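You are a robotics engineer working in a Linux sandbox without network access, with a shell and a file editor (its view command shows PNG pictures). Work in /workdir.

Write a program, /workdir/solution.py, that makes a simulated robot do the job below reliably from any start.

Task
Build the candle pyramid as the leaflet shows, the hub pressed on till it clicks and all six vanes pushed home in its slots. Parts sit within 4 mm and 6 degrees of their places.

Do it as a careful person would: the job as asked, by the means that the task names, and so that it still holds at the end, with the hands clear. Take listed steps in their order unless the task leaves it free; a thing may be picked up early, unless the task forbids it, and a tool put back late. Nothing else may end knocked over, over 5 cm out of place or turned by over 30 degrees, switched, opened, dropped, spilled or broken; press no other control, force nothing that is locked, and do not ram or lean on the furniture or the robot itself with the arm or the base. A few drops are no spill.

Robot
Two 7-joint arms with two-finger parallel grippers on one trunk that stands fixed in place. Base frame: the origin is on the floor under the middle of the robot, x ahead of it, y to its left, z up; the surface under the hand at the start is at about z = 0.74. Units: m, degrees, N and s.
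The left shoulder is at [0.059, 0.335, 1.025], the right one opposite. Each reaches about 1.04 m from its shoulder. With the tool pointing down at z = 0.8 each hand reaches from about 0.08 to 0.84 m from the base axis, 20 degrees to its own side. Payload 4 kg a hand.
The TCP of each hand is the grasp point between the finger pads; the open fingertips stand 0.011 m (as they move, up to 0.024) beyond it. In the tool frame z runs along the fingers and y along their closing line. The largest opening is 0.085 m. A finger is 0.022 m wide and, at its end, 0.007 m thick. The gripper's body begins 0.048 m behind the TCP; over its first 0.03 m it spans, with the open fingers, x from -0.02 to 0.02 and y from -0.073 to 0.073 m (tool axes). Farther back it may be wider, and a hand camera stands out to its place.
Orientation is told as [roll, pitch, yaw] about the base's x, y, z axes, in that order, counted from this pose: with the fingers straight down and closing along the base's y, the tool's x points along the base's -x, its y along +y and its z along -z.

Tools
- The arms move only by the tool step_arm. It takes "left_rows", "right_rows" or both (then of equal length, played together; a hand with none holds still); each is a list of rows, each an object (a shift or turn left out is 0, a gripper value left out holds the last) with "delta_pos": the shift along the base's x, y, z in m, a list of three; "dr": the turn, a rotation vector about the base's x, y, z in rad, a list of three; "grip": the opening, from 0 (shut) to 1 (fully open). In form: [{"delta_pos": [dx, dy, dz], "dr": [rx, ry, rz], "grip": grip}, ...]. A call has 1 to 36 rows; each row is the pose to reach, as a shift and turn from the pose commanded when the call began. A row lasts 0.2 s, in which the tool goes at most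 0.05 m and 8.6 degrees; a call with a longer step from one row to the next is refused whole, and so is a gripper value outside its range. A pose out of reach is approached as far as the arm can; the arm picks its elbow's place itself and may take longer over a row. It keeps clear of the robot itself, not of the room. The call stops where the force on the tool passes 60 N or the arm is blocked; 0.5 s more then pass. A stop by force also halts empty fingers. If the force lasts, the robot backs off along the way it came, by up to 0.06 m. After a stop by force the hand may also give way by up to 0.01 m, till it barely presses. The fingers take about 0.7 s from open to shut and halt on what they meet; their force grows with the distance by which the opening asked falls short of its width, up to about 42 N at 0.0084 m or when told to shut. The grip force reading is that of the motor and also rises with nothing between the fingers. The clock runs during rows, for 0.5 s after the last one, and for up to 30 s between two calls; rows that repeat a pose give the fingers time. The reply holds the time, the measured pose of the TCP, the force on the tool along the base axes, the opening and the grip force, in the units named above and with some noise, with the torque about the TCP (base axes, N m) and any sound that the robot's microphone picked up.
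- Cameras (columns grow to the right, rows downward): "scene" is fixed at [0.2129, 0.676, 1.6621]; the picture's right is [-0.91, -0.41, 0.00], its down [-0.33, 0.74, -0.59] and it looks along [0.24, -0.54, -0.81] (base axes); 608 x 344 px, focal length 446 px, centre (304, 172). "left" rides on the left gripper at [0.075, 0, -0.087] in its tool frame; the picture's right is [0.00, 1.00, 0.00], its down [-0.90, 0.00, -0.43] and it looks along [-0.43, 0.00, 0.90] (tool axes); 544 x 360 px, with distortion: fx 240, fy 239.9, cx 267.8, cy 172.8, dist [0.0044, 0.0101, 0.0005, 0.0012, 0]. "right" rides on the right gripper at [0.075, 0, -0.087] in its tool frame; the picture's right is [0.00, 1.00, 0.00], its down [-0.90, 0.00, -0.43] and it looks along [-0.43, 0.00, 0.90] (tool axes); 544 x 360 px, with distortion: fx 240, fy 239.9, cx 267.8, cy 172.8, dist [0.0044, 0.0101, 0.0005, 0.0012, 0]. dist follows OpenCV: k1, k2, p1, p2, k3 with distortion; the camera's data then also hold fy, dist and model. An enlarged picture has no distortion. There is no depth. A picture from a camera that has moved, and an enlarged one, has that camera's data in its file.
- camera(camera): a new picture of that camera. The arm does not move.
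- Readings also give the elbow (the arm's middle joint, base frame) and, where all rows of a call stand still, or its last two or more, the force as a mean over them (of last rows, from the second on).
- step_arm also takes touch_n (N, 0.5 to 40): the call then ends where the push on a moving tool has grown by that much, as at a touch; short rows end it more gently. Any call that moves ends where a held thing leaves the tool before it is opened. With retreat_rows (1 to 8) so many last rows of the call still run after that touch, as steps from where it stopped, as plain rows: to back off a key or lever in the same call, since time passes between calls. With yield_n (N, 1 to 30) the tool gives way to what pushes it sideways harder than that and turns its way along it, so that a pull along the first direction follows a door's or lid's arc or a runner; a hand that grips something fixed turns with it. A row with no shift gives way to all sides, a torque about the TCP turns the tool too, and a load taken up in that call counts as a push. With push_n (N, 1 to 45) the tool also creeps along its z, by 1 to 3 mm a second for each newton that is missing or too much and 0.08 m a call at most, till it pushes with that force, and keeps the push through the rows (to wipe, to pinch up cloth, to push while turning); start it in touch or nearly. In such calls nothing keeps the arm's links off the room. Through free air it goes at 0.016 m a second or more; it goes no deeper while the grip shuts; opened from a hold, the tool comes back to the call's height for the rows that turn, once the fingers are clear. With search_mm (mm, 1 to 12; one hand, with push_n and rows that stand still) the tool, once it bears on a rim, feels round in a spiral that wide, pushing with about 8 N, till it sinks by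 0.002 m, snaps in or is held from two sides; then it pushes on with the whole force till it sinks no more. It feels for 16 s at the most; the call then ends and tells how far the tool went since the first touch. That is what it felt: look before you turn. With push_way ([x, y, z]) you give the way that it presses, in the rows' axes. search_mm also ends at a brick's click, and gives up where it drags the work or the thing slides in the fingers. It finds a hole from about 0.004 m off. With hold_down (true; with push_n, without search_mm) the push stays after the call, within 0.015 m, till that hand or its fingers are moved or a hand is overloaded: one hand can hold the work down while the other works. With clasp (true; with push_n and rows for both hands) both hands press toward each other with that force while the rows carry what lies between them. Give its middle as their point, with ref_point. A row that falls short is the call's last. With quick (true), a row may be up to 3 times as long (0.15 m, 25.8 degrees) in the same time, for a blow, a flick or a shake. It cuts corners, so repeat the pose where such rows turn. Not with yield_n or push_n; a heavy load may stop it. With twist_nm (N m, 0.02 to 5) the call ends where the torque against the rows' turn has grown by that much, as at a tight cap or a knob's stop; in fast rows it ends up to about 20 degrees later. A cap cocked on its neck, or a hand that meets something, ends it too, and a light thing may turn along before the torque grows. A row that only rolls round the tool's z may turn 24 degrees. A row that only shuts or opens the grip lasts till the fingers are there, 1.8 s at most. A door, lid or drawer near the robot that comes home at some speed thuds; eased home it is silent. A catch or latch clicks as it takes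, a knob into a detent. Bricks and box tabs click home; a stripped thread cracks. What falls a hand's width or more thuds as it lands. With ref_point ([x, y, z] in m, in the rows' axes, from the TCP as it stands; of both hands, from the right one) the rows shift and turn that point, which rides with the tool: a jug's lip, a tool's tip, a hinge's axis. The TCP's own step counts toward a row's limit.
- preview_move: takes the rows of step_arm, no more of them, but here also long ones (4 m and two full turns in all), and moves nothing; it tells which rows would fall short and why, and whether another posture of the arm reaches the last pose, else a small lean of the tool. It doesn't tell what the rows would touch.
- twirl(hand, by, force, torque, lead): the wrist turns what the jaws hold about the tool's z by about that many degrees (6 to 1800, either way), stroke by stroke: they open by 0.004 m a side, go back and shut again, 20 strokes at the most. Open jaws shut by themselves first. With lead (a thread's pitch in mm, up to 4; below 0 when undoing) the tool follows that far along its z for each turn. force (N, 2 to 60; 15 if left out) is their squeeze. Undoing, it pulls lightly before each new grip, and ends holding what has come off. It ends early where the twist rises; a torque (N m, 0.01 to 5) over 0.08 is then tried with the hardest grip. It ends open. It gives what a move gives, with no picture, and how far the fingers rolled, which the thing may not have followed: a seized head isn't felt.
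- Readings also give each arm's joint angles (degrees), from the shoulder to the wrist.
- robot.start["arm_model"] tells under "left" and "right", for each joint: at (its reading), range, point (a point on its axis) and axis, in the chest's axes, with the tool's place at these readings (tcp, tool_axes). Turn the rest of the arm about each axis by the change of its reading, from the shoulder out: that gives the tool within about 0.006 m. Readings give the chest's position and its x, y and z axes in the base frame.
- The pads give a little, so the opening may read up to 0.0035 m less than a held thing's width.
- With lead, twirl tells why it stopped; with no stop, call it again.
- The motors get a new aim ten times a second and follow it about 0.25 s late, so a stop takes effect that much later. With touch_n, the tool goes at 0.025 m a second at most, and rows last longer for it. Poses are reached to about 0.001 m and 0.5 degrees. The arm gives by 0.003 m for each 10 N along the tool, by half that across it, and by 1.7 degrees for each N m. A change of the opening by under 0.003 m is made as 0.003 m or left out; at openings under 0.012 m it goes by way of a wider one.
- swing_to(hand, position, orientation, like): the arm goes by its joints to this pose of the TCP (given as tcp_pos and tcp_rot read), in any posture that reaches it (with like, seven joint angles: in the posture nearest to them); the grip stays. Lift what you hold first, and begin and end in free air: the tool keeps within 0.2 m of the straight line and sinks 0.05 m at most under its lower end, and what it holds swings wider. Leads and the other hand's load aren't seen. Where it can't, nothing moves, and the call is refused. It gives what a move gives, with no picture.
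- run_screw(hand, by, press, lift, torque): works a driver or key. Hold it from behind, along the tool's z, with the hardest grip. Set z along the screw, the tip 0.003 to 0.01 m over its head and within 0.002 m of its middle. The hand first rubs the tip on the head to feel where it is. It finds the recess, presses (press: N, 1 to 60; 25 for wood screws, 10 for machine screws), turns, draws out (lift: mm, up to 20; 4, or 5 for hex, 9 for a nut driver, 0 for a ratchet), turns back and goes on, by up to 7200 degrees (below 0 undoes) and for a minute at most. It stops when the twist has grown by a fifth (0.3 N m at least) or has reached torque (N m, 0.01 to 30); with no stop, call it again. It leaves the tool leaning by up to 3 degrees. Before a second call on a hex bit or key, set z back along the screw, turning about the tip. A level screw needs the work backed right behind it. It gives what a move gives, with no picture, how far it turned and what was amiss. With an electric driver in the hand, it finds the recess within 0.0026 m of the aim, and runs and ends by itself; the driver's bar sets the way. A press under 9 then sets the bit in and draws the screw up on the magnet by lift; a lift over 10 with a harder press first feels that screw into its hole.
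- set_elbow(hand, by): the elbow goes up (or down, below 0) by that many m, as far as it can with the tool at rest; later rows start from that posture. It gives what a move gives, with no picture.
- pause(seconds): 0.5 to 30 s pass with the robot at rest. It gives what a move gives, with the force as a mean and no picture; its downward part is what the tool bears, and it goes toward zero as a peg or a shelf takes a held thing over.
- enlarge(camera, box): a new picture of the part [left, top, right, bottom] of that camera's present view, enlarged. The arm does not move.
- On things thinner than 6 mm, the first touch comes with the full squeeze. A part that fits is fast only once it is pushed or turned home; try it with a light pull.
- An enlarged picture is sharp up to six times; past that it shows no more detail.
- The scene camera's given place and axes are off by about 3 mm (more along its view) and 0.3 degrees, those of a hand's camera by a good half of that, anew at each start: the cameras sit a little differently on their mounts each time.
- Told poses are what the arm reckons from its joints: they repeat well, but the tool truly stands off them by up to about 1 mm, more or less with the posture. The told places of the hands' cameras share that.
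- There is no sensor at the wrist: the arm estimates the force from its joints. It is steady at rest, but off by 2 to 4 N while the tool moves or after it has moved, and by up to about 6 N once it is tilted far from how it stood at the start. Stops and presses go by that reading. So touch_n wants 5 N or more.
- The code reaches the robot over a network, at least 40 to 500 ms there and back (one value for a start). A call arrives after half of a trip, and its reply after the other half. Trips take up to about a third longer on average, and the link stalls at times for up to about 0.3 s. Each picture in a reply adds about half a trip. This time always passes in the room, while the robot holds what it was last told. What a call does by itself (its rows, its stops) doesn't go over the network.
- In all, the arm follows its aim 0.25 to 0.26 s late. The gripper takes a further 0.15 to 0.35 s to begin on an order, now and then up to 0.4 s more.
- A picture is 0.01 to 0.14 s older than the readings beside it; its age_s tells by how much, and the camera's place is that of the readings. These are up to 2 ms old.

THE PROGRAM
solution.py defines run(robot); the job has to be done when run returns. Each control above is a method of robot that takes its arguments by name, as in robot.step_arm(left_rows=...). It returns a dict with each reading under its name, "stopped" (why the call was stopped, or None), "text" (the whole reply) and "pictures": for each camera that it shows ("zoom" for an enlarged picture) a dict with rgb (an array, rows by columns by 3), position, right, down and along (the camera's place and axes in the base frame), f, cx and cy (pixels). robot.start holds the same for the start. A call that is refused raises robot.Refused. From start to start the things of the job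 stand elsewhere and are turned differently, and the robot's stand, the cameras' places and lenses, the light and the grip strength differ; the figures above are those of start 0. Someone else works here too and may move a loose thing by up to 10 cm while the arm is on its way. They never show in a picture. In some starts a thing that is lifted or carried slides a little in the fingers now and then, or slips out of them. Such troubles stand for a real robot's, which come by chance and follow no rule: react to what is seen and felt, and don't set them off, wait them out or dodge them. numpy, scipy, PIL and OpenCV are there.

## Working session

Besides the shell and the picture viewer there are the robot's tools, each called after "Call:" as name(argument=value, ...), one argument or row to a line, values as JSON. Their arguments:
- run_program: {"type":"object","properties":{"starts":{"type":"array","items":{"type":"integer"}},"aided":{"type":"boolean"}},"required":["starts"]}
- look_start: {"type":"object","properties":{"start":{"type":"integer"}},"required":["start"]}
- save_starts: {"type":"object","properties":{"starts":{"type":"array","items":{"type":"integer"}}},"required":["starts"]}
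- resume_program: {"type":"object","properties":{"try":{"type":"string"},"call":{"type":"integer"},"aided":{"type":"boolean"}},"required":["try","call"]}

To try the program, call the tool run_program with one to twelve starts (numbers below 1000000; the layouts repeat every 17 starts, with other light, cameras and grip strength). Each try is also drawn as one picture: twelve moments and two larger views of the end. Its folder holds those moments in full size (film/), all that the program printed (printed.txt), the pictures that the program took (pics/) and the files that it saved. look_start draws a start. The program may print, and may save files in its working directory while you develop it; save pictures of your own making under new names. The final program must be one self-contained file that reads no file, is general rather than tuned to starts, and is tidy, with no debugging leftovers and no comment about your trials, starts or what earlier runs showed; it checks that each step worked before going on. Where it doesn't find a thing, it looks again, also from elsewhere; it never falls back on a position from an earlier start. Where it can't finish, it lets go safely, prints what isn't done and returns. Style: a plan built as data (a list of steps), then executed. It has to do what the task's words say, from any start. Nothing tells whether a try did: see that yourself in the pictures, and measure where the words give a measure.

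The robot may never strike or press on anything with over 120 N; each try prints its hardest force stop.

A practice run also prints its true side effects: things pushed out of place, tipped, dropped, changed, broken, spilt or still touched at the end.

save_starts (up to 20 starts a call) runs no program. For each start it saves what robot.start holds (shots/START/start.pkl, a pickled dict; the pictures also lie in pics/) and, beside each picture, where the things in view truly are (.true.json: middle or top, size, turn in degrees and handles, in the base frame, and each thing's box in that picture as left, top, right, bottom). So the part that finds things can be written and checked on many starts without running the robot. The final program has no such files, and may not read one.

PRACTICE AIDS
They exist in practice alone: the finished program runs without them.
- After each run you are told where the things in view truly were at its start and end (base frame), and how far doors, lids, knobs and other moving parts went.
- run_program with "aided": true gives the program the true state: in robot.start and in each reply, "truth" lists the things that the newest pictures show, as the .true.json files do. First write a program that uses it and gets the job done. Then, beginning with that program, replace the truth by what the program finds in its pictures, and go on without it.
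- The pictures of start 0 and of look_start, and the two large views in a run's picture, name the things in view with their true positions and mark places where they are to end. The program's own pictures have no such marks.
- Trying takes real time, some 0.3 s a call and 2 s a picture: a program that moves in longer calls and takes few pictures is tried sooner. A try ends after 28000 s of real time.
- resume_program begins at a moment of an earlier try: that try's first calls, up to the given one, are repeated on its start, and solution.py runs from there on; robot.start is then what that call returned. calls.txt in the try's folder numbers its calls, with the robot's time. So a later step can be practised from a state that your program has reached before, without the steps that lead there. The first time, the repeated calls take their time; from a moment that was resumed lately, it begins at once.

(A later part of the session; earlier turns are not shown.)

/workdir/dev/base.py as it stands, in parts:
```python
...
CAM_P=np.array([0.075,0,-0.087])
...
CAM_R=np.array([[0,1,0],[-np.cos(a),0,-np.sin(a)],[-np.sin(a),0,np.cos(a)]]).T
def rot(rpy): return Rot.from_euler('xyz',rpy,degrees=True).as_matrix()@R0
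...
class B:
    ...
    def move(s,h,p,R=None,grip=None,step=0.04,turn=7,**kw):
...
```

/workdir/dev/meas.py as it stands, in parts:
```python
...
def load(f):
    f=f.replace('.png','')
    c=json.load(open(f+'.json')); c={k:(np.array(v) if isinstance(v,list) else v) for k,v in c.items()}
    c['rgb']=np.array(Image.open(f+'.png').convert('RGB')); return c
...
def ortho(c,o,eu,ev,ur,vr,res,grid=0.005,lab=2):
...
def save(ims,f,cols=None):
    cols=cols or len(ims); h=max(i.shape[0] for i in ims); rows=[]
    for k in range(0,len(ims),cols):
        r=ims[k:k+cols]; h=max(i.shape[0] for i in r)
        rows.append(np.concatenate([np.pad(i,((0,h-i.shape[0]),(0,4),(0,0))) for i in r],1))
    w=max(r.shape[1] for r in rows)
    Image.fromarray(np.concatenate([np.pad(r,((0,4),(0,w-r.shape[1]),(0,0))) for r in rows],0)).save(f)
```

View /workdir/pics/m.png

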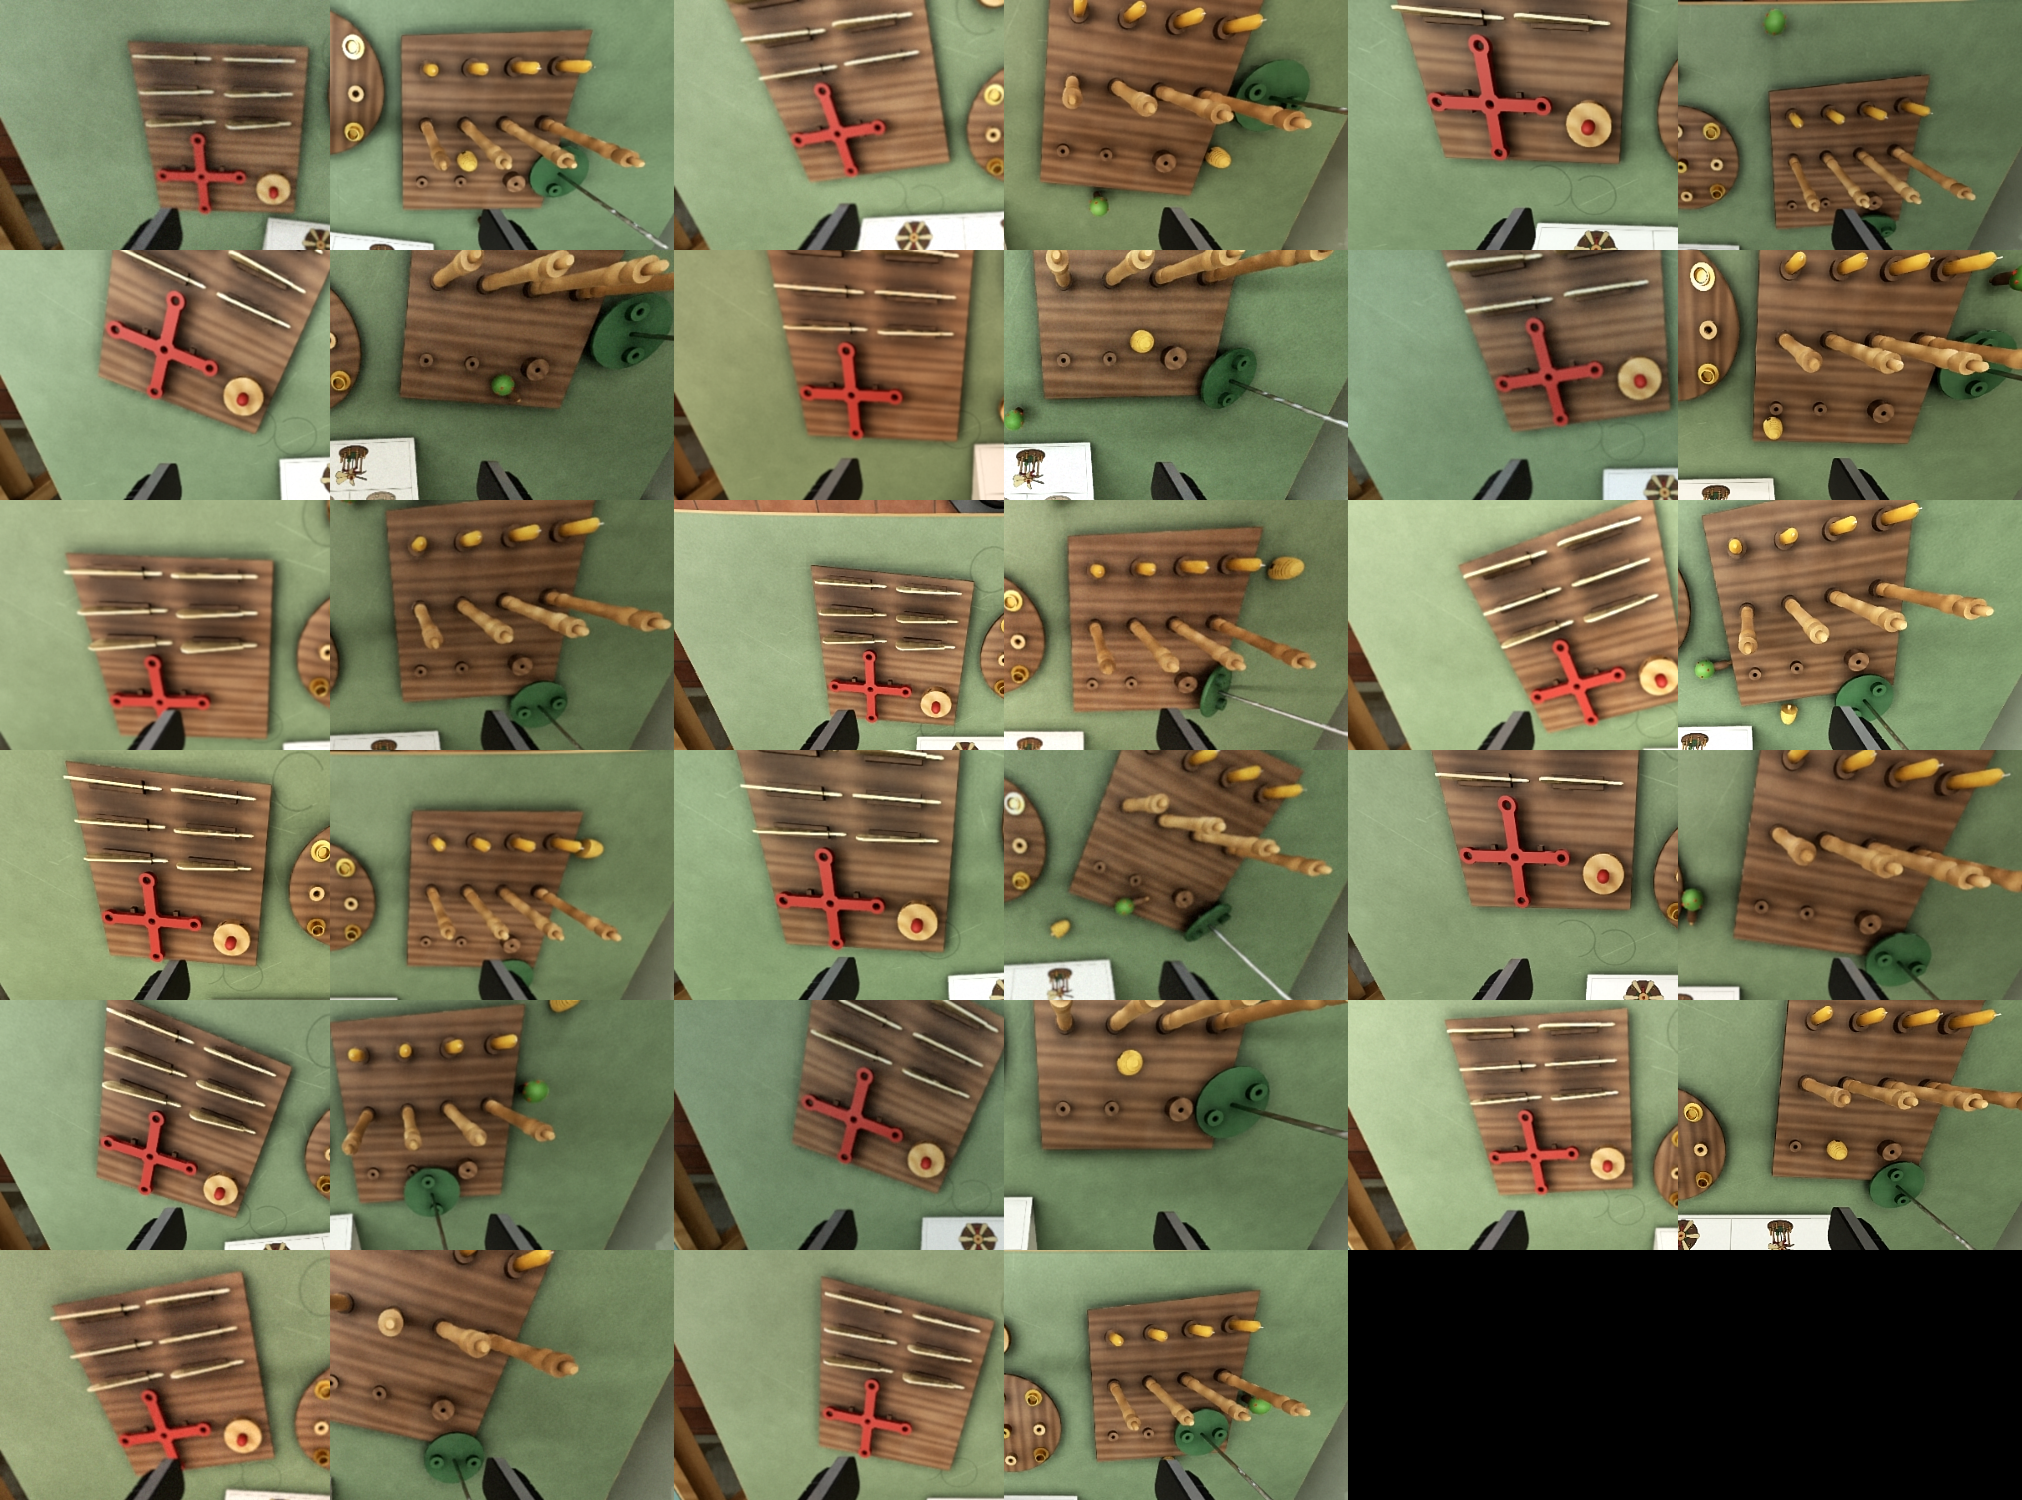

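```bash
cd /workdir && cat > dev/e5.py <<'EOF'
def run(robot):
    b=B(robot); out=[]
    T=[t for t in robot.start['truth'] if t['name']=='pyramid base']
    base=np.array(T[0]['centre']) if T else np.array([0.45,0,0.758])
    def shot(h,tag,box=(0,0,544,360)):
        r=robot.enlarge(camera=h,box=list(box)); out.append((tag,h,{k:v for k,v in b.last.items() if k not in('pictures','text')},r['pictures']['zoom'],r.get('truth')))
    def cam(h,p,yaw,pitch):
        R=rot([0,pitch,yaw]); b.move(h,np.array(p)-R@CAM_P,R,step=0.049,turn=8.4)
    def view(h,t,d,yaw,pitch,sz):
        R=rot([0,pitch,yaw]); al=R@CAM_R[:,2]; up=R@CAM_R[:,1]
        b.move(h,np.array(t)-(al-0.3*up)*d-R@CAM_P,R,step=0.049,turn=8.4)
        shot(h,'cal',(272-123,172-72-82,272+123,172-72+82))
    for h,sg in(('right',-1),('left',1)):
        for x,y,yaw,pitch in ((0.33,0.22,0,5),(0.56,0.25,30,10),(0.48,0.52,90,10)):
            cam(h,(x,sg*y,1.22),sg*yaw,pitch); shot(h,'survey')
    for h,sg in(('left',1),('right',-1)):
        cam(h,(0.48,sg*0.2,1.22),sg*90,10); shot(h,'survey')
        for yaw,pitch in((90,35),(0,0),(120,0),(240,0)):
            view(h,base,0.36,sg*yaw,pitch,0.2)
        cam(h,(0.48,sg*0.52,1.22),sg*90,10)
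    if abs(base[0]-0.395)<0.002 and abs(base[1]-0.041)<0.002:
        b.move('left',[0.45,0.15,1.08],rot([0,0,0]))
        cam('right',(0.45,-0.3,1.28),-90,80)
        for yaw,g in((0,1),(0,0.2),(90,1),(90,0.55),(90,0.2),(90,0.04),(180,0.2),(270,0.2)):
            b.move('left',[0.45,0.15,1.08],rot([0,0,yaw]),grip=g); b.last=robot.pause(seconds=1.5)
            shot('right','hand',(90,0,454,240)); shot('left','own')
    pickle.dump(out,open('data.pkl','wb'))
EOF
cat dev/base.py dev/e5.py > solution.py
```

```text
(no output)
```

Call:
run_program(
  starts=[17,18,19,20,21,22,23,24,25],
  aided=true,
)

```text
start 17: the program ran to its end; ended at 101 s after 68 calls; force stops 0; side effects: none; picture: runs/008_start17/film.png
truly, at the start (base frame, m): pyramid base middle [0.395, 0.041, 0.758], turned -4.0 degrees; pyramid turntable middle [0.536, 0.46, 0.844], turned 172.0 degrees; skep figure middle [0.509, 0.291, 0.777], turned -65.0 degrees; apple tree figure middle [0.647, 0.342, 0.773], turned -171.0 degrees; turned post middle [0.446, 0.411, 0.844], turned -89.0 degrees; beeswax candle middle [0.361, 0.409, 0.79], turned -89.0 degrees; turned post middle [0.448, 0.347, 0.844], turned -89.0 degrees; beeswax candle middle [0.363, 0.345, 0.79], turned -89.0 degrees; turned post middle [0.449, 0.283, 0.844], turned -89.0 degrees; beeswax candle middle [0.364, 0.281, 0.79], turned -89.0 degrees; turned post middle [0.45, 0.219, 0.844], turned -89.0 degrees; beeswax candle middle [0.365, 0.217, 0.79], turned -89.0 degrees; pyramid cross middle [0.545, -0.286, 0.77], turned -91.0 degrees; pyramid vane middle [0.449, -0.182, 0.771], turned -91.0 degrees; pyramid vane middle [0.446, -0.307, 0.771], turned -91.0 degrees; pyramid vane middle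 [0.402, -0.181, 0.771], turned -91.0 degrees
truly, at the end (base frame, m): pyramid base middle [0.395, 0.041, 0.758], turned -4.0 degrees; pyramid turntable middle [0.536, 0.46, 0.844], turned 172.0 degrees; skep figure middle [0.509, 0.291, 0.777], turned -65.0 degrees; apple tree figure middle [0.647, 0.342, 0.773], turned -171.0 degrees; turned post middle [0.446, 0.411, 0.844], turned -89.0 degrees; beeswax candle middle [0.361, 0.409, 0.79], turned -89.0 degrees; turned post middle [0.448, 0.347, 0.844], turned -89.0 degrees; beeswax candle middle [0.363, 0.345, 0.79], turned -89.0 degrees; turned post middle [0.449, 0.283, 0.844], turned -89.0 degrees; beeswax candle middle [0.364, 0.281, 0.79], turned -89.0 degrees; turned post middle [0.45, 0.219, 0.844], turned -89.0 degrees; beeswax candle middle [0.365, 0.217, 0.79], turned -89.0 degrees; pyramid cross middle [0.545, -0.286, 0.77], turned -91.0 degrees; pyramid vane middle [0.449, -0.182, 0.771], turned -91.0 degrees; pyramid vane middle [0.446, -0.307, 0.771], turned -91.0 degrees; pyramid vane middle [0.402, -0.181, 0.771], turned -91.0 degrees

start 18: the program ran to its end; ended at 58 s after 34 calls; force stops 0; side effects: none; picture: runs/008_start18/film.png
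truly, at the start (base frame, m): pyramid base middle [0.468, 0.0, 0.758], turned 96.0 degrees; pyramid turntable middle [0.466, 0.531, 0.844], turned 72.0 degrees; skep figure middle [0.561, 0.483, 0.762], turned -38.0 degrees; apple tree figure middle [0.636, 0.289, 0.773], turned -114.0 degrees; turned post middle [0.463, 0.435, 0.844], turned -96.0 degrees; beeswax candle middle [0.378, 0.444, 0.79], turned -96.0 degrees; turned post middle [0.456, 0.371, 0.844], turned -96.0 degrees; beeswax candle middle [0.371, 0.38, 0.79], turned -96.0 degrees; turned post middle [0.449, 0.308, 0.844], turned -96.0 degrees; beeswax candle middle [0.365, 0.317, 0.79], turned -96.0 degrees; turned post middle [0.442, 0.244, 0.844], turned -96.0 degrees; beeswax candle middle [0.358, 0.253, 0.79], turned -96.0 degrees; pyramid cross middle [0.472, -0.325, 0.77], turned -81.0 degrees; pyramid vane middle [0.359, -0.24, 0.771], turned -81.0 degrees; pyramid vane middle [0.379, -0.363, 0.771], turned -81.0 degrees; pyramid vane middle [0.313, -0.247, 0.771], turned -81.0 degrees
truly, at the end (base frame, m): pyramid base middle [0.468, 0.0, 0.758], turned 96.0 degrees; pyramid turntable middle [0.466, 0.531, 0.844], turned 72.0 degrees; skep figure middle [0.561, 0.483, 0.762], turned -38.0 degrees; apple tree figure middle [0.636, 0.289, 0.773], turned -114.0 degrees; turned post middle [0.463, 0.435, 0.844], turned -96.0 degrees; beeswax candle middle [0.378, 0.444, 0.79], turned -96.0 degrees; turned post middle [0.456, 0.371, 0.844], turned -96.0 degrees; beeswax candle middle [0.371, 0.38, 0.79], turned -96.0 degrees; turned post middle [0.449, 0.308, 0.844], turned -96.0 degrees; beeswax candle middle [0.365, 0.317, 0.79], turned -96.0 degrees; turned post middle [0.442,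 0.244, 0.844], turned -96.0 degrees; beeswax candle middle [0.358, 0.253, 0.79], turned -96.0 degrees; pyramid cross middle [0.472, -0.325, 0.77], turned -81.0 degrees; pyramid vane middle [0.359, -0.24, 0.771], turned -81.0 degrees; pyramid vane middle [0.379, -0.363, 0.771], turned -81.0 degrees; pyramid vane middle [0.313, -0.247, 0.771], turned -81.0 degrees

start 19: the program ran to its end; ended at 57 s after 34 calls; force stops 0; side effects: none; picture: runs/008_start19/film.png
truly, at the start (base frame, m): pyramid base middle [0.527, 0.07, 0.758], turned -88.0 degrees; pyramid turntable middle [0.712, 0.463, 0.838], turned 104.0 degrees; skep figure middle [0.362, 0.06, 0.762], turned 31.0 degrees; apple tree figure middle [0.294, 0.235, 0.773], turned 35.0 degrees; turned post middle [0.5, 0.476, 0.844], turned -85.0 degrees; beeswax candle middle [0.415, 0.468, 0.79], turned -85.0 degrees; turned post middle [0.506, 0.412, 0.844], turned -85.0 degrees; beeswax candle middle [0.421, 0.404, 0.79], turned -85.0 degrees; turned post middle [0.512, 0.349, 0.844], turned -85.0 degrees; beeswax candle middle [0.427, 0.341, 0.79], turned -85.0 degrees; turned post middle [0.518, 0.285, 0.844], turned -85.0 degrees; beeswax candle middle [0.433, 0.277, 0.79], turned -85.0 degrees; pyramid cross middle [0.515, -0.266, 0.77], turned -92.0 degrees; pyramid vane middle [0.421, -0.16, 0.771], turned -92.0 degrees; pyramid vane middle [0.416, -0.285, 0.771], turned -92.0 degrees; pyramid vane middle [0.374, -0.159, 0.771], turned -92.0 degrees
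truly, at the end (base frame, m): pyramid base middle [0.527, 0.07, 0.758], turned -88.0 degrees; pyramid turntable middle [0.712, 0.463, 0.838], turned 104.0 degrees; skep figure middle [0.362, 0.06, 0.762], turned 31.0 degrees; apple tree figure middle [0.294, 0.235, 0.773], turned 35.0 degrees; turned post middle [0.5, 0.476, 0.844], turned -85.0 degrees; beeswax candle middle [0.415, 0.468, 0.79], turned -85.0 degrees; turned post middle [0.506, 0.412, 0.844], turned -85.0 degrees; beeswax candle middle [0.421, 0.404, 0.79], turned -85.0 degrees; turned post middle [0.512, 0.349, 0.844], turned -85.0 degrees; beeswax candle middle [0.427, 0.341, 0.79], turned -85.0 degrees; turned post middle [0.518, 0.285, 0.844], turned -85.0 degrees; beeswax candle middle [0.433, 0.277, 0.79], turned -85.0 degrees; pyramid cross middle [0.515, -0.266, 0.77], turned -92.0 degrees; pyramid vane middle [0.421, -0.16, 0.771], turned -92.0 degrees; pyramid vane middle [0.416, -0.285, 0.771], turned -92.0 degrees; pyramid vane middle [0.374, -0.159, 0.771], turned -92.0 degrees

start 20: the program ran to its end; ended at 55 s after 34 calls; force stops 0; side effects: none; picture: runs/008_start20/film.png
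truly, at the start (base frame, m): pyramid base middle [0.495, 0.006, 0.758], turned -77.0 degrees; pyramid turntable middle [0.473, 0.504, 0.844], turned -161.0 degrees; skep figure middle [0.261, 0.115, 0.762], turned -126.0 degrees; apple tree figure middle [0.555, 0.347, 0.767], turned -42.0 degrees; turned post middle [0.419, 0.419, 0.844], turned -94.0 degrees; turned post middle [0.414, 0.355, 0.844], turned -94.0 degrees; beeswax candle middle [0.329, 0.361, 0.79], turned -94.0 degrees; turned post middle [0.409, 0.291, 0.844], turned -94.0 degrees; beeswax candle middle [0.325, 0.297, 0.79], turned -94.0 degrees; turned post middle [0.405, 0.227, 0.844], turned -94.0 degrees; beeswax candle middle [0.32, 0.233, 0.79], turned -94.0 degrees; pyramid cross middle [0.465, -0.389, 0.77], turned -113.0 degrees; pyramid vane middle [0.415, -0.257, 0.771], turned -113.0 degrees; pyramid vane middle [0.366, -0.373, 0.771], turned -113.0 degrees; pyramid vane middle [0.371, -0.239, 0.771], turned -113.0 degrees; pyramid vane middle [0.322, -0.354, 0.771], turned -113.0 degrees
truly, at the end (base frame, m): pyramid base middle [0.495, 0.006, 0.758], turned -77.0 degrees; pyramid turntable middle [0.473, 0.504, 0.844], turned -161.0 degrees; skep figure middle [0.261, 0.115, 0.762], turned -126.0 degrees; apple tree figure middle [0.555, 0.347, 0.767], turned -42.0 degrees; turned post middle [0.419, 0.419, 0.844], turned -94.0 degrees; beeswax candle middle [0.334, 0.425, 0.79], turned -94.0 degrees; turned post middle [0.414, 0.355, 0.844], turned -94.0 degrees; beeswax candle middle [0.329, 0.361, 0.79], turned -94.0 degrees; turned post middle [0.409, 0.291, 0.844], turned -94.0 degrees; beeswax candle middle [0.325, 0.297, 0.79], turned -94.0 degrees; turned post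 middle [0.405, 0.227, 0.844], turned -94.0 degrees; beeswax candle middle [0.32, 0.233, 0.79], turned -94.0 degrees; pyramid cross middle [0.465, -0.389, 0.77], turned -113.0 degrees; pyramid vane middle [0.415, -0.257, 0.771], turned -113.0 degrees; pyramid vane middle [0.366, -0.373, 0.771], turned -113.0 degrees; pyramid vane middle [0.371, -0.239, 0.771], turned -113.0 degrees

start 21: the program ran to its end; ended at 59 s after 34 calls; force stops 0; side effects: none; picture: runs/008_start21/film.png
truly, at the start (base frame, m): pyramid base middle [0.364, -0.021, 0.758], turned 4.0 degrees; pyramid turntable middle [0.529, 0.5, 0.838], turned 177.0 degrees; skep figure middle [0.461, 0.327, 0.777], turned 151.0 degrees; apple tree figure middle [0.578, 0.134, 0.773], turned 6.0 degrees; turned post middle [0.38, 0.407, 0.844], turned -89.0 degrees; beeswax candle middle [0.295, 0.405, 0.79], turned -89.0 degrees; turned post middle [0.381, 0.343, 0.844], turned -89.0 degrees; beeswax candle middle [0.296, 0.341, 0.79], turned -89.0 degrees; turned post middle [0.382, 0.279, 0.844], turned -89.0 degrees; beeswax candle middle [0.297, 0.277, 0.79], turned -89.0 degrees; turned post middle [0.384, 0.215, 0.844], turned -89.0 degrees; beeswax candle middle [0.299, 0.213, 0.79], turned -89.0 degrees; pyramid cross middle [0.546, -0.365, 0.77], turned -93.0 degrees; pyramid vane middle [0.453, -0.258, 0.771], turned -93.0 degrees; pyramid vane middle [0.447, -0.383, 0.771], turned -93.0 degrees; pyramid vane middle [0.407, -0.256, 0.771], turned -93.0 degrees
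truly, at the end (base frame, m): pyramid base middle [0.364, -0.021, 0.758], turned 4.0 degrees; pyramid turntable middle [0.531, 0.514, 0.838], turned 176.0 degrees; skep figure middle [0.461, 0.327, 0.777], turned 151.0 degrees; apple tree figure middle [0.578, 0.134, 0.773], turned 6.0 degrees; turned post middle [0.38, 0.407, 0.844], turned -89.0 degrees; beeswax candle middle [0.295, 0.405, 0.79], turned -89.0 degrees; turned post middle [0.381, 0.343, 0.844], turned -89.0 degrees; beeswax candle middle [0.296, 0.341, 0.79], turned -89.0 degrees; turned post middle [0.382, 0.279, 0.844], turned -89.0 degrees; beeswax candle middle [0.297, 0.277, 0.79], turned -89.0 degrees; turned post middle [0.384, 0.215, 0.844], turned -89.0 degrees; beeswax candle middle [0.299, 0.213, 0.79], turned -89.0 degrees; pyramid cross middle [0.546, -0.365, 0.77], turned -93.0 degrees; pyramid vane middle [0.453, -0.258, 0.771], turned -93.0 degrees; pyramid vane middle [0.447, -0.383, 0.771], turned -93.0 degrees; pyramid vane middle [0.407, -0.256, 0.771], turned -93.0 degrees

start 22: the program ran to its end; ended at 54 s after 34 calls; force stops 0; side effects: none; picture: runs/008_start22/film.png
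truly, at the start (base frame, m): pyramid base middle [0.403, -0.027, 0.758], turned 180.0 degrees; pyramid turntable middle [0.456, 0.428, 0.844], turned 12.0 degrees; skep figure middle [0.55, 0.136, 0.777], turned -61.0 degrees; apple tree figure middle [0.346, 0.418, 0.773], turned -105.0 degrees; turned post middle [0.419, 0.338, 0.844], turned -91.0 degrees; beeswax candle middle [0.334, 0.34, 0.79], turned -91.0 degrees; turned post middle [0.418, 0.274, 0.844], turned -91.0 degrees; beeswax candle middle [0.333, 0.276, 0.79], turned -91.0 degrees; turned post middle [0.417, 0.21, 0.844], turned -91.0 degrees; beeswax candle middle [0.332, 0.212, 0.79], turned -91.0 degrees; turned post middle [0.416, 0.146, 0.844], turned -91.0 degrees; beeswax candle middle [0.331, 0.148, 0.79], turned -91.0 degrees; pyramid cross middle [0.497, -0.35, 0.77], turned -81.0 degrees; pyramid vane middle [0.385, -0.264, 0.771], turned -81.0 degrees; pyramid vane middle [0.404, -0.388, 0.771], turned -81.0 degrees; pyramid vane middle [0.338, -0.271, 0.771], turned -81.0 degrees
truly, at the end (base frame, m): pyramid base middle [0.403, -0.027, 0.758], turned 180.0 degrees; pyramid turntable middle [0.456, 0.428, 0.844], turned 12.0 degrees; skep figure middle [0.55, 0.136, 0.777], turned -61.0 degrees; apple tree figure middle [0.346, 0.418, 0.773], turned -105.0 degrees; turned post middle [0.419, 0.338, 0.844], turned -91.0 degrees; beeswax candle middle [0.334, 0.34, 0.79], turned -91.0 degrees; turned post middle [0.418, 0.274, 0.844], turned -91.0 degrees; beeswax candle middle [0.333, 0.276, 0.79], turned -91.0 degrees; turned post middle [0.417, 0.21, 0.844], turned -91.0 degrees; beeswax candle middle [0.332, 0.212, 0.79], turned -91.0 degrees; turned post middle [0.416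, 0.146, 0.844], turned -91.0 degrees; beeswax candle middle [0.331, 0.148, 0.79], turned -91.0 degrees; pyramid cross middle [0.497, -0.35, 0.77], turned -81.0 degrees; pyramid vane middle [0.385, -0.264, 0.771], turned -81.0 degrees; pyramid vane middle [0.404, -0.388, 0.771], turned -81.0 degrees; pyramid vane middle [0.338, -0.271, 0.771], turned -81.0 degrees

start 23: the program ran to its end; ended at 56 s after 34 calls; force stops 0; side effects: none; picture: runs/008_start23/film.png
truly, at the start (base frame, m): pyramid base middle [0.529, -0.121, 0.758], turned -99.0 degrees; pyramid turntable middle [0.619, 0.348, 0.844], turned 111.0 degrees; skep figure middle [0.282, 0.125, 0.753], turned 63.0 degrees; apple tree figure middle [0.299, 0.035, 0.773], turned -37.0 degrees; turned post middle [0.428, 0.317, 0.844], turned -85.0 degrees; beeswax candle middle [0.343, 0.31, 0.79], turned -85.0 degrees; turned post middle [0.433, 0.253, 0.844], turned -85.0 degrees; beeswax candle middle [0.349, 0.246, 0.79], turned -85.0 degrees; turned post middle [0.438, 0.189, 0.844], turned -85.0 degrees; beeswax candle middle [0.354, 0.182, 0.79], turned -85.0 degrees; turned post middle [0.444, 0.126, 0.844], turned -85.0 degrees; beeswax candle middle [0.359, 0.119, 0.79], turned -85.0 degrees; pyramid cross middle [0.6, -0.451, 0.77], turned -92.0 degrees; pyramid vane middle [0.506, -0.347, 0.771], turned -92.0 degrees; pyramid vane middle [0.502, -0.471, 0.771], turned -92.0 degrees; pyramid vane middle [0.459, -0.345, 0.771], turned -92.0 degrees
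truly, at the end (base frame, m): pyramid base middle [0.529, -0.121, 0.758], turned -99.0 degrees; pyramid turntable middle [0.619, 0.348, 0.844], turned 111.0 degrees; skep figure middle [0.282, 0.125, 0.753], turned 63.0 degrees; apple tree figure middle [0.299, 0.035, 0.773], turned -37.0 degrees; turned post middle [0.428, 0.317, 0.844], turned -85.0 degrees; beeswax candle middle [0.343, 0.31, 0.79], turned -85.0 degrees; turned post middle [0.433, 0.253, 0.844], turned -85.0 degrees; beeswax candle middle [0.349, 0.246, 0.79], turned -85.0 degrees; turned post middle [0.438, 0.189, 0.844], turned -85.0 degrees; beeswax candle middle [0.354, 0.182, 0.79], turned -85.0 degrees; turned post middle [0.444, 0.126, 0.844], turned -85.0 degrees; beeswax candle middle [0.359, 0.119, 0.79], turned -85.0 degrees; pyramid cross middle [0.6, -0.451, 0.77], turned -92.0 degrees; pyramid vane middle [0.506, -0.347, 0.771], turned -92.0 degrees; pyramid vane middle [0.502, -0.471, 0.771], turned -92.0 degrees; pyramid vane middle [0.459, -0.345, 0.771], turned -92.0 degrees

start 24: the program ran to its end; ended at 54 s after 34 calls; force stops 0; side effects: none; picture: runs/008_start24/film.png
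truly, at the start (base frame, m): pyramid base middle [0.494, -0.046, 0.758], turned -90.0 degrees; pyramid turntable middle [0.58, 0.416, 0.838], turned -159.0 degrees; skep figure middle [0.387, 0.419, 0.762], turned -13.0 degrees; apple tree figure middle [0.292, 0.091, 0.773], turned 45.0 degrees; turned post middle [0.465, 0.339, 0.844], turned -88.0 degrees; beeswax candle middle [0.38, 0.336, 0.79], turned -88.0 degrees; turned post middle [0.467, 0.275, 0.844], turned -88.0 degrees; beeswax candle middle [0.382, 0.272, 0.79], turned -88.0 degrees; turned post middle [0.469, 0.211, 0.844], turned -88.0 degrees; beeswax candle middle [0.384, 0.208, 0.79], turned -88.0 degrees; turned post middle [0.471, 0.147, 0.844], turned -88.0 degrees; beeswax candle middle [0.386, 0.144, 0.79], turned -88.0 degrees; pyramid cross middle [0.553, -0.369, 0.77], turned -95.0 degrees; pyramid vane middle [0.465, -0.259, 0.771], turned -95.0 degrees; pyramid vane middle [0.454, -0.383, 0.771], turned -95.0 degrees; pyramid vane middle [0.418, -0.255, 0.771], turned -95.0 degrees
truly, at the end (base frame, m): pyramid base middle [0.494, -0.046, 0.758], turned -90.0 degrees; pyramid turntable middle [0.58, 0.416, 0.838], turned -159.0 degrees; skep figure middle [0.387, 0.419, 0.762], turned -13.0 degrees; apple tree figure middle [0.292, 0.091, 0.773], turned 45.0 degrees; turned post middle [0.465, 0.339, 0.844], turned -88.0 degrees; beeswax candle middle [0.38, 0.336, 0.79], turned -88.0 degrees; turned post middle [0.467, 0.275, 0.844], turned -88.0 degrees; beeswax candle middle [0.382, 0.272, 0.79], turned -88.0 degrees; turned post middle [0.469, 0.211, 0.844], turned -88.0 degrees; beeswax candle middle [0.384, 0.208, 0.79], turned -88.0 degrees; turned post middle [0.471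, 0.147, 0.844], turned -88.0 degrees; beeswax candle middle [0.386, 0.144, 0.79], turned -88.0 degrees; pyramid cross middle [0.553, -0.369, 0.77], turned -95.0 degrees; pyramid vane middle [0.465, -0.259, 0.771], turned -95.0 degrees; pyramid vane middle [0.454, -0.383, 0.771], turned -95.0 degrees; pyramid vane middle [0.418, -0.255, 0.771], turned -95.0 degrees

start 25: the program ran to its end; ended at 57 s after 34 calls; force stops 0; side effects: none; picture: runs/008_start25/film.png
truly, at the start (base frame, m): pyramid base middle [0.497, 0.001, 0.758], turned -88.0 degrees; pyramid turntable middle [0.659, 0.404, 0.844], turned 149.0 degrees; skep figure middle [0.696, 0.275, 0.753], turned 91.0 degrees; apple tree figure middle [0.6, 0.142, 0.752], turned 144.0 degrees; turned post middle [0.472, 0.387, 0.844], turned -80.0 degrees; beeswax candle middle [0.388, 0.373, 0.79], turned -80.0 degrees; turned post middle [0.483, 0.324, 0.844], turned -80.0 degrees; beeswax candle middle [0.399, 0.31, 0.79], turned -80.0 degrees; turned post middle [0.494, 0.261, 0.844], turned -80.0 degrees; beeswax candle middle [0.41, 0.247, 0.79], turned -80.0 degrees; turned post middle [0.504, 0.198, 0.844], turned -80.0 degrees; beeswax candle middle [0.42, 0.183, 0.79], turned -80.0 degrees; pyramid cross middle [0.581, -0.33, 0.77], turned -73.0 degrees; pyramid vane middle [0.458, -0.261, 0.771], turned -73.0 degrees; pyramid vane middle [0.494, -0.38, 0.771], turned -73.0 degrees; pyramid vane middle [0.413, -0.274, 0.771], turned -73.0 degrees
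truly, at the end (base frame, m): pyramid base middle [0.497, 0.001, 0.758], turned -88.0 degrees; pyramid turntable middle [0.659, 0.404, 0.844], turned 149.0 degrees; skep figure middle [0.696, 0.275, 0.753], turned 91.0 degrees; apple tree figure middle [0.6, 0.142, 0.752], turned 144.0 degrees; turned post middle [0.472, 0.387, 0.844], turned -80.0 degrees; beeswax candle middle [0.388, 0.373, 0.79], turned -80.0 degrees; turned post middle [0.483, 0.324, 0.844], turned -80.0 degrees; beeswax candle middle [0.399, 0.31, 0.79], turned -80.0 degrees; turned post middle [0.494, 0.261, 0.844], turned -80.0 degrees; beeswax candle middle [0.41, 0.247, 0.79], turned -80.0 degrees; turned post middle [0.504, 0.198, 0.844], turned -80.0 degrees; beeswax candle middle [0.42, 0.183, 0.79], turned -80.0 degrees; pyramid cross middle [0.581, -0.33, 0.77], turned -73.0 degrees; pyramid vane middle [0.458, -0.261, 0.771], turned -73.0 degrees; pyramid vane middle [0.494, -0.38, 0.771], turned -73.0 degrees; pyramid vane middle [0.413, -0.274, 0.771], turned -73.0 degrees
```

```bash
cd /workdir && cd dev && cat > t4.py <<'EOF'
from lib import *
d=pickle.load(open('/workdir/runs/008_start23/data.pkl','rb'))
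save([x[3]['rgb'] for x in d if x[0]=='survey']+[x[3]['rgb'] for x in d if x[0]=='cal'][:4],'/workdir/pics/m.png',4)
d=pickle.load(open('/workdir/runs/008_start17/data.pkl','rb'))
ims=[]
for x in d:
    if x[0]=='hand':
        r=x[2]; p=np.array(r['left_tcp_pos']); print(r['left_gripper_width'],r['left_tcp_rot'])
        im=ortho(x[3],p,[1,0,0],[0,0,1],(-0.11,0.11),(-0.04,0.30),0.0005,0.01,2); ims.append((255*(im/255.)**0.6).astype(np.uint8))
save(ims,'/workdir/pics/m2.png',4)
EOF
python3 t4.py
```

```text
0.085 [-0.1, 0.1, -0.1]
0.0172 [-0.1, -0.3, -0.1]
0.0846 [0.1, -0.1, 90.1]
0.0468 [0.1, -0.1, 90.1]
0.0168 [-0.2, 0.2, 90.1]
0.0035 [-0.2, 0.2, 90.1]
0.0168 [0.4, 0.0, 179.8]
0.0168 [-0.1, -0.1, -90.1]
```

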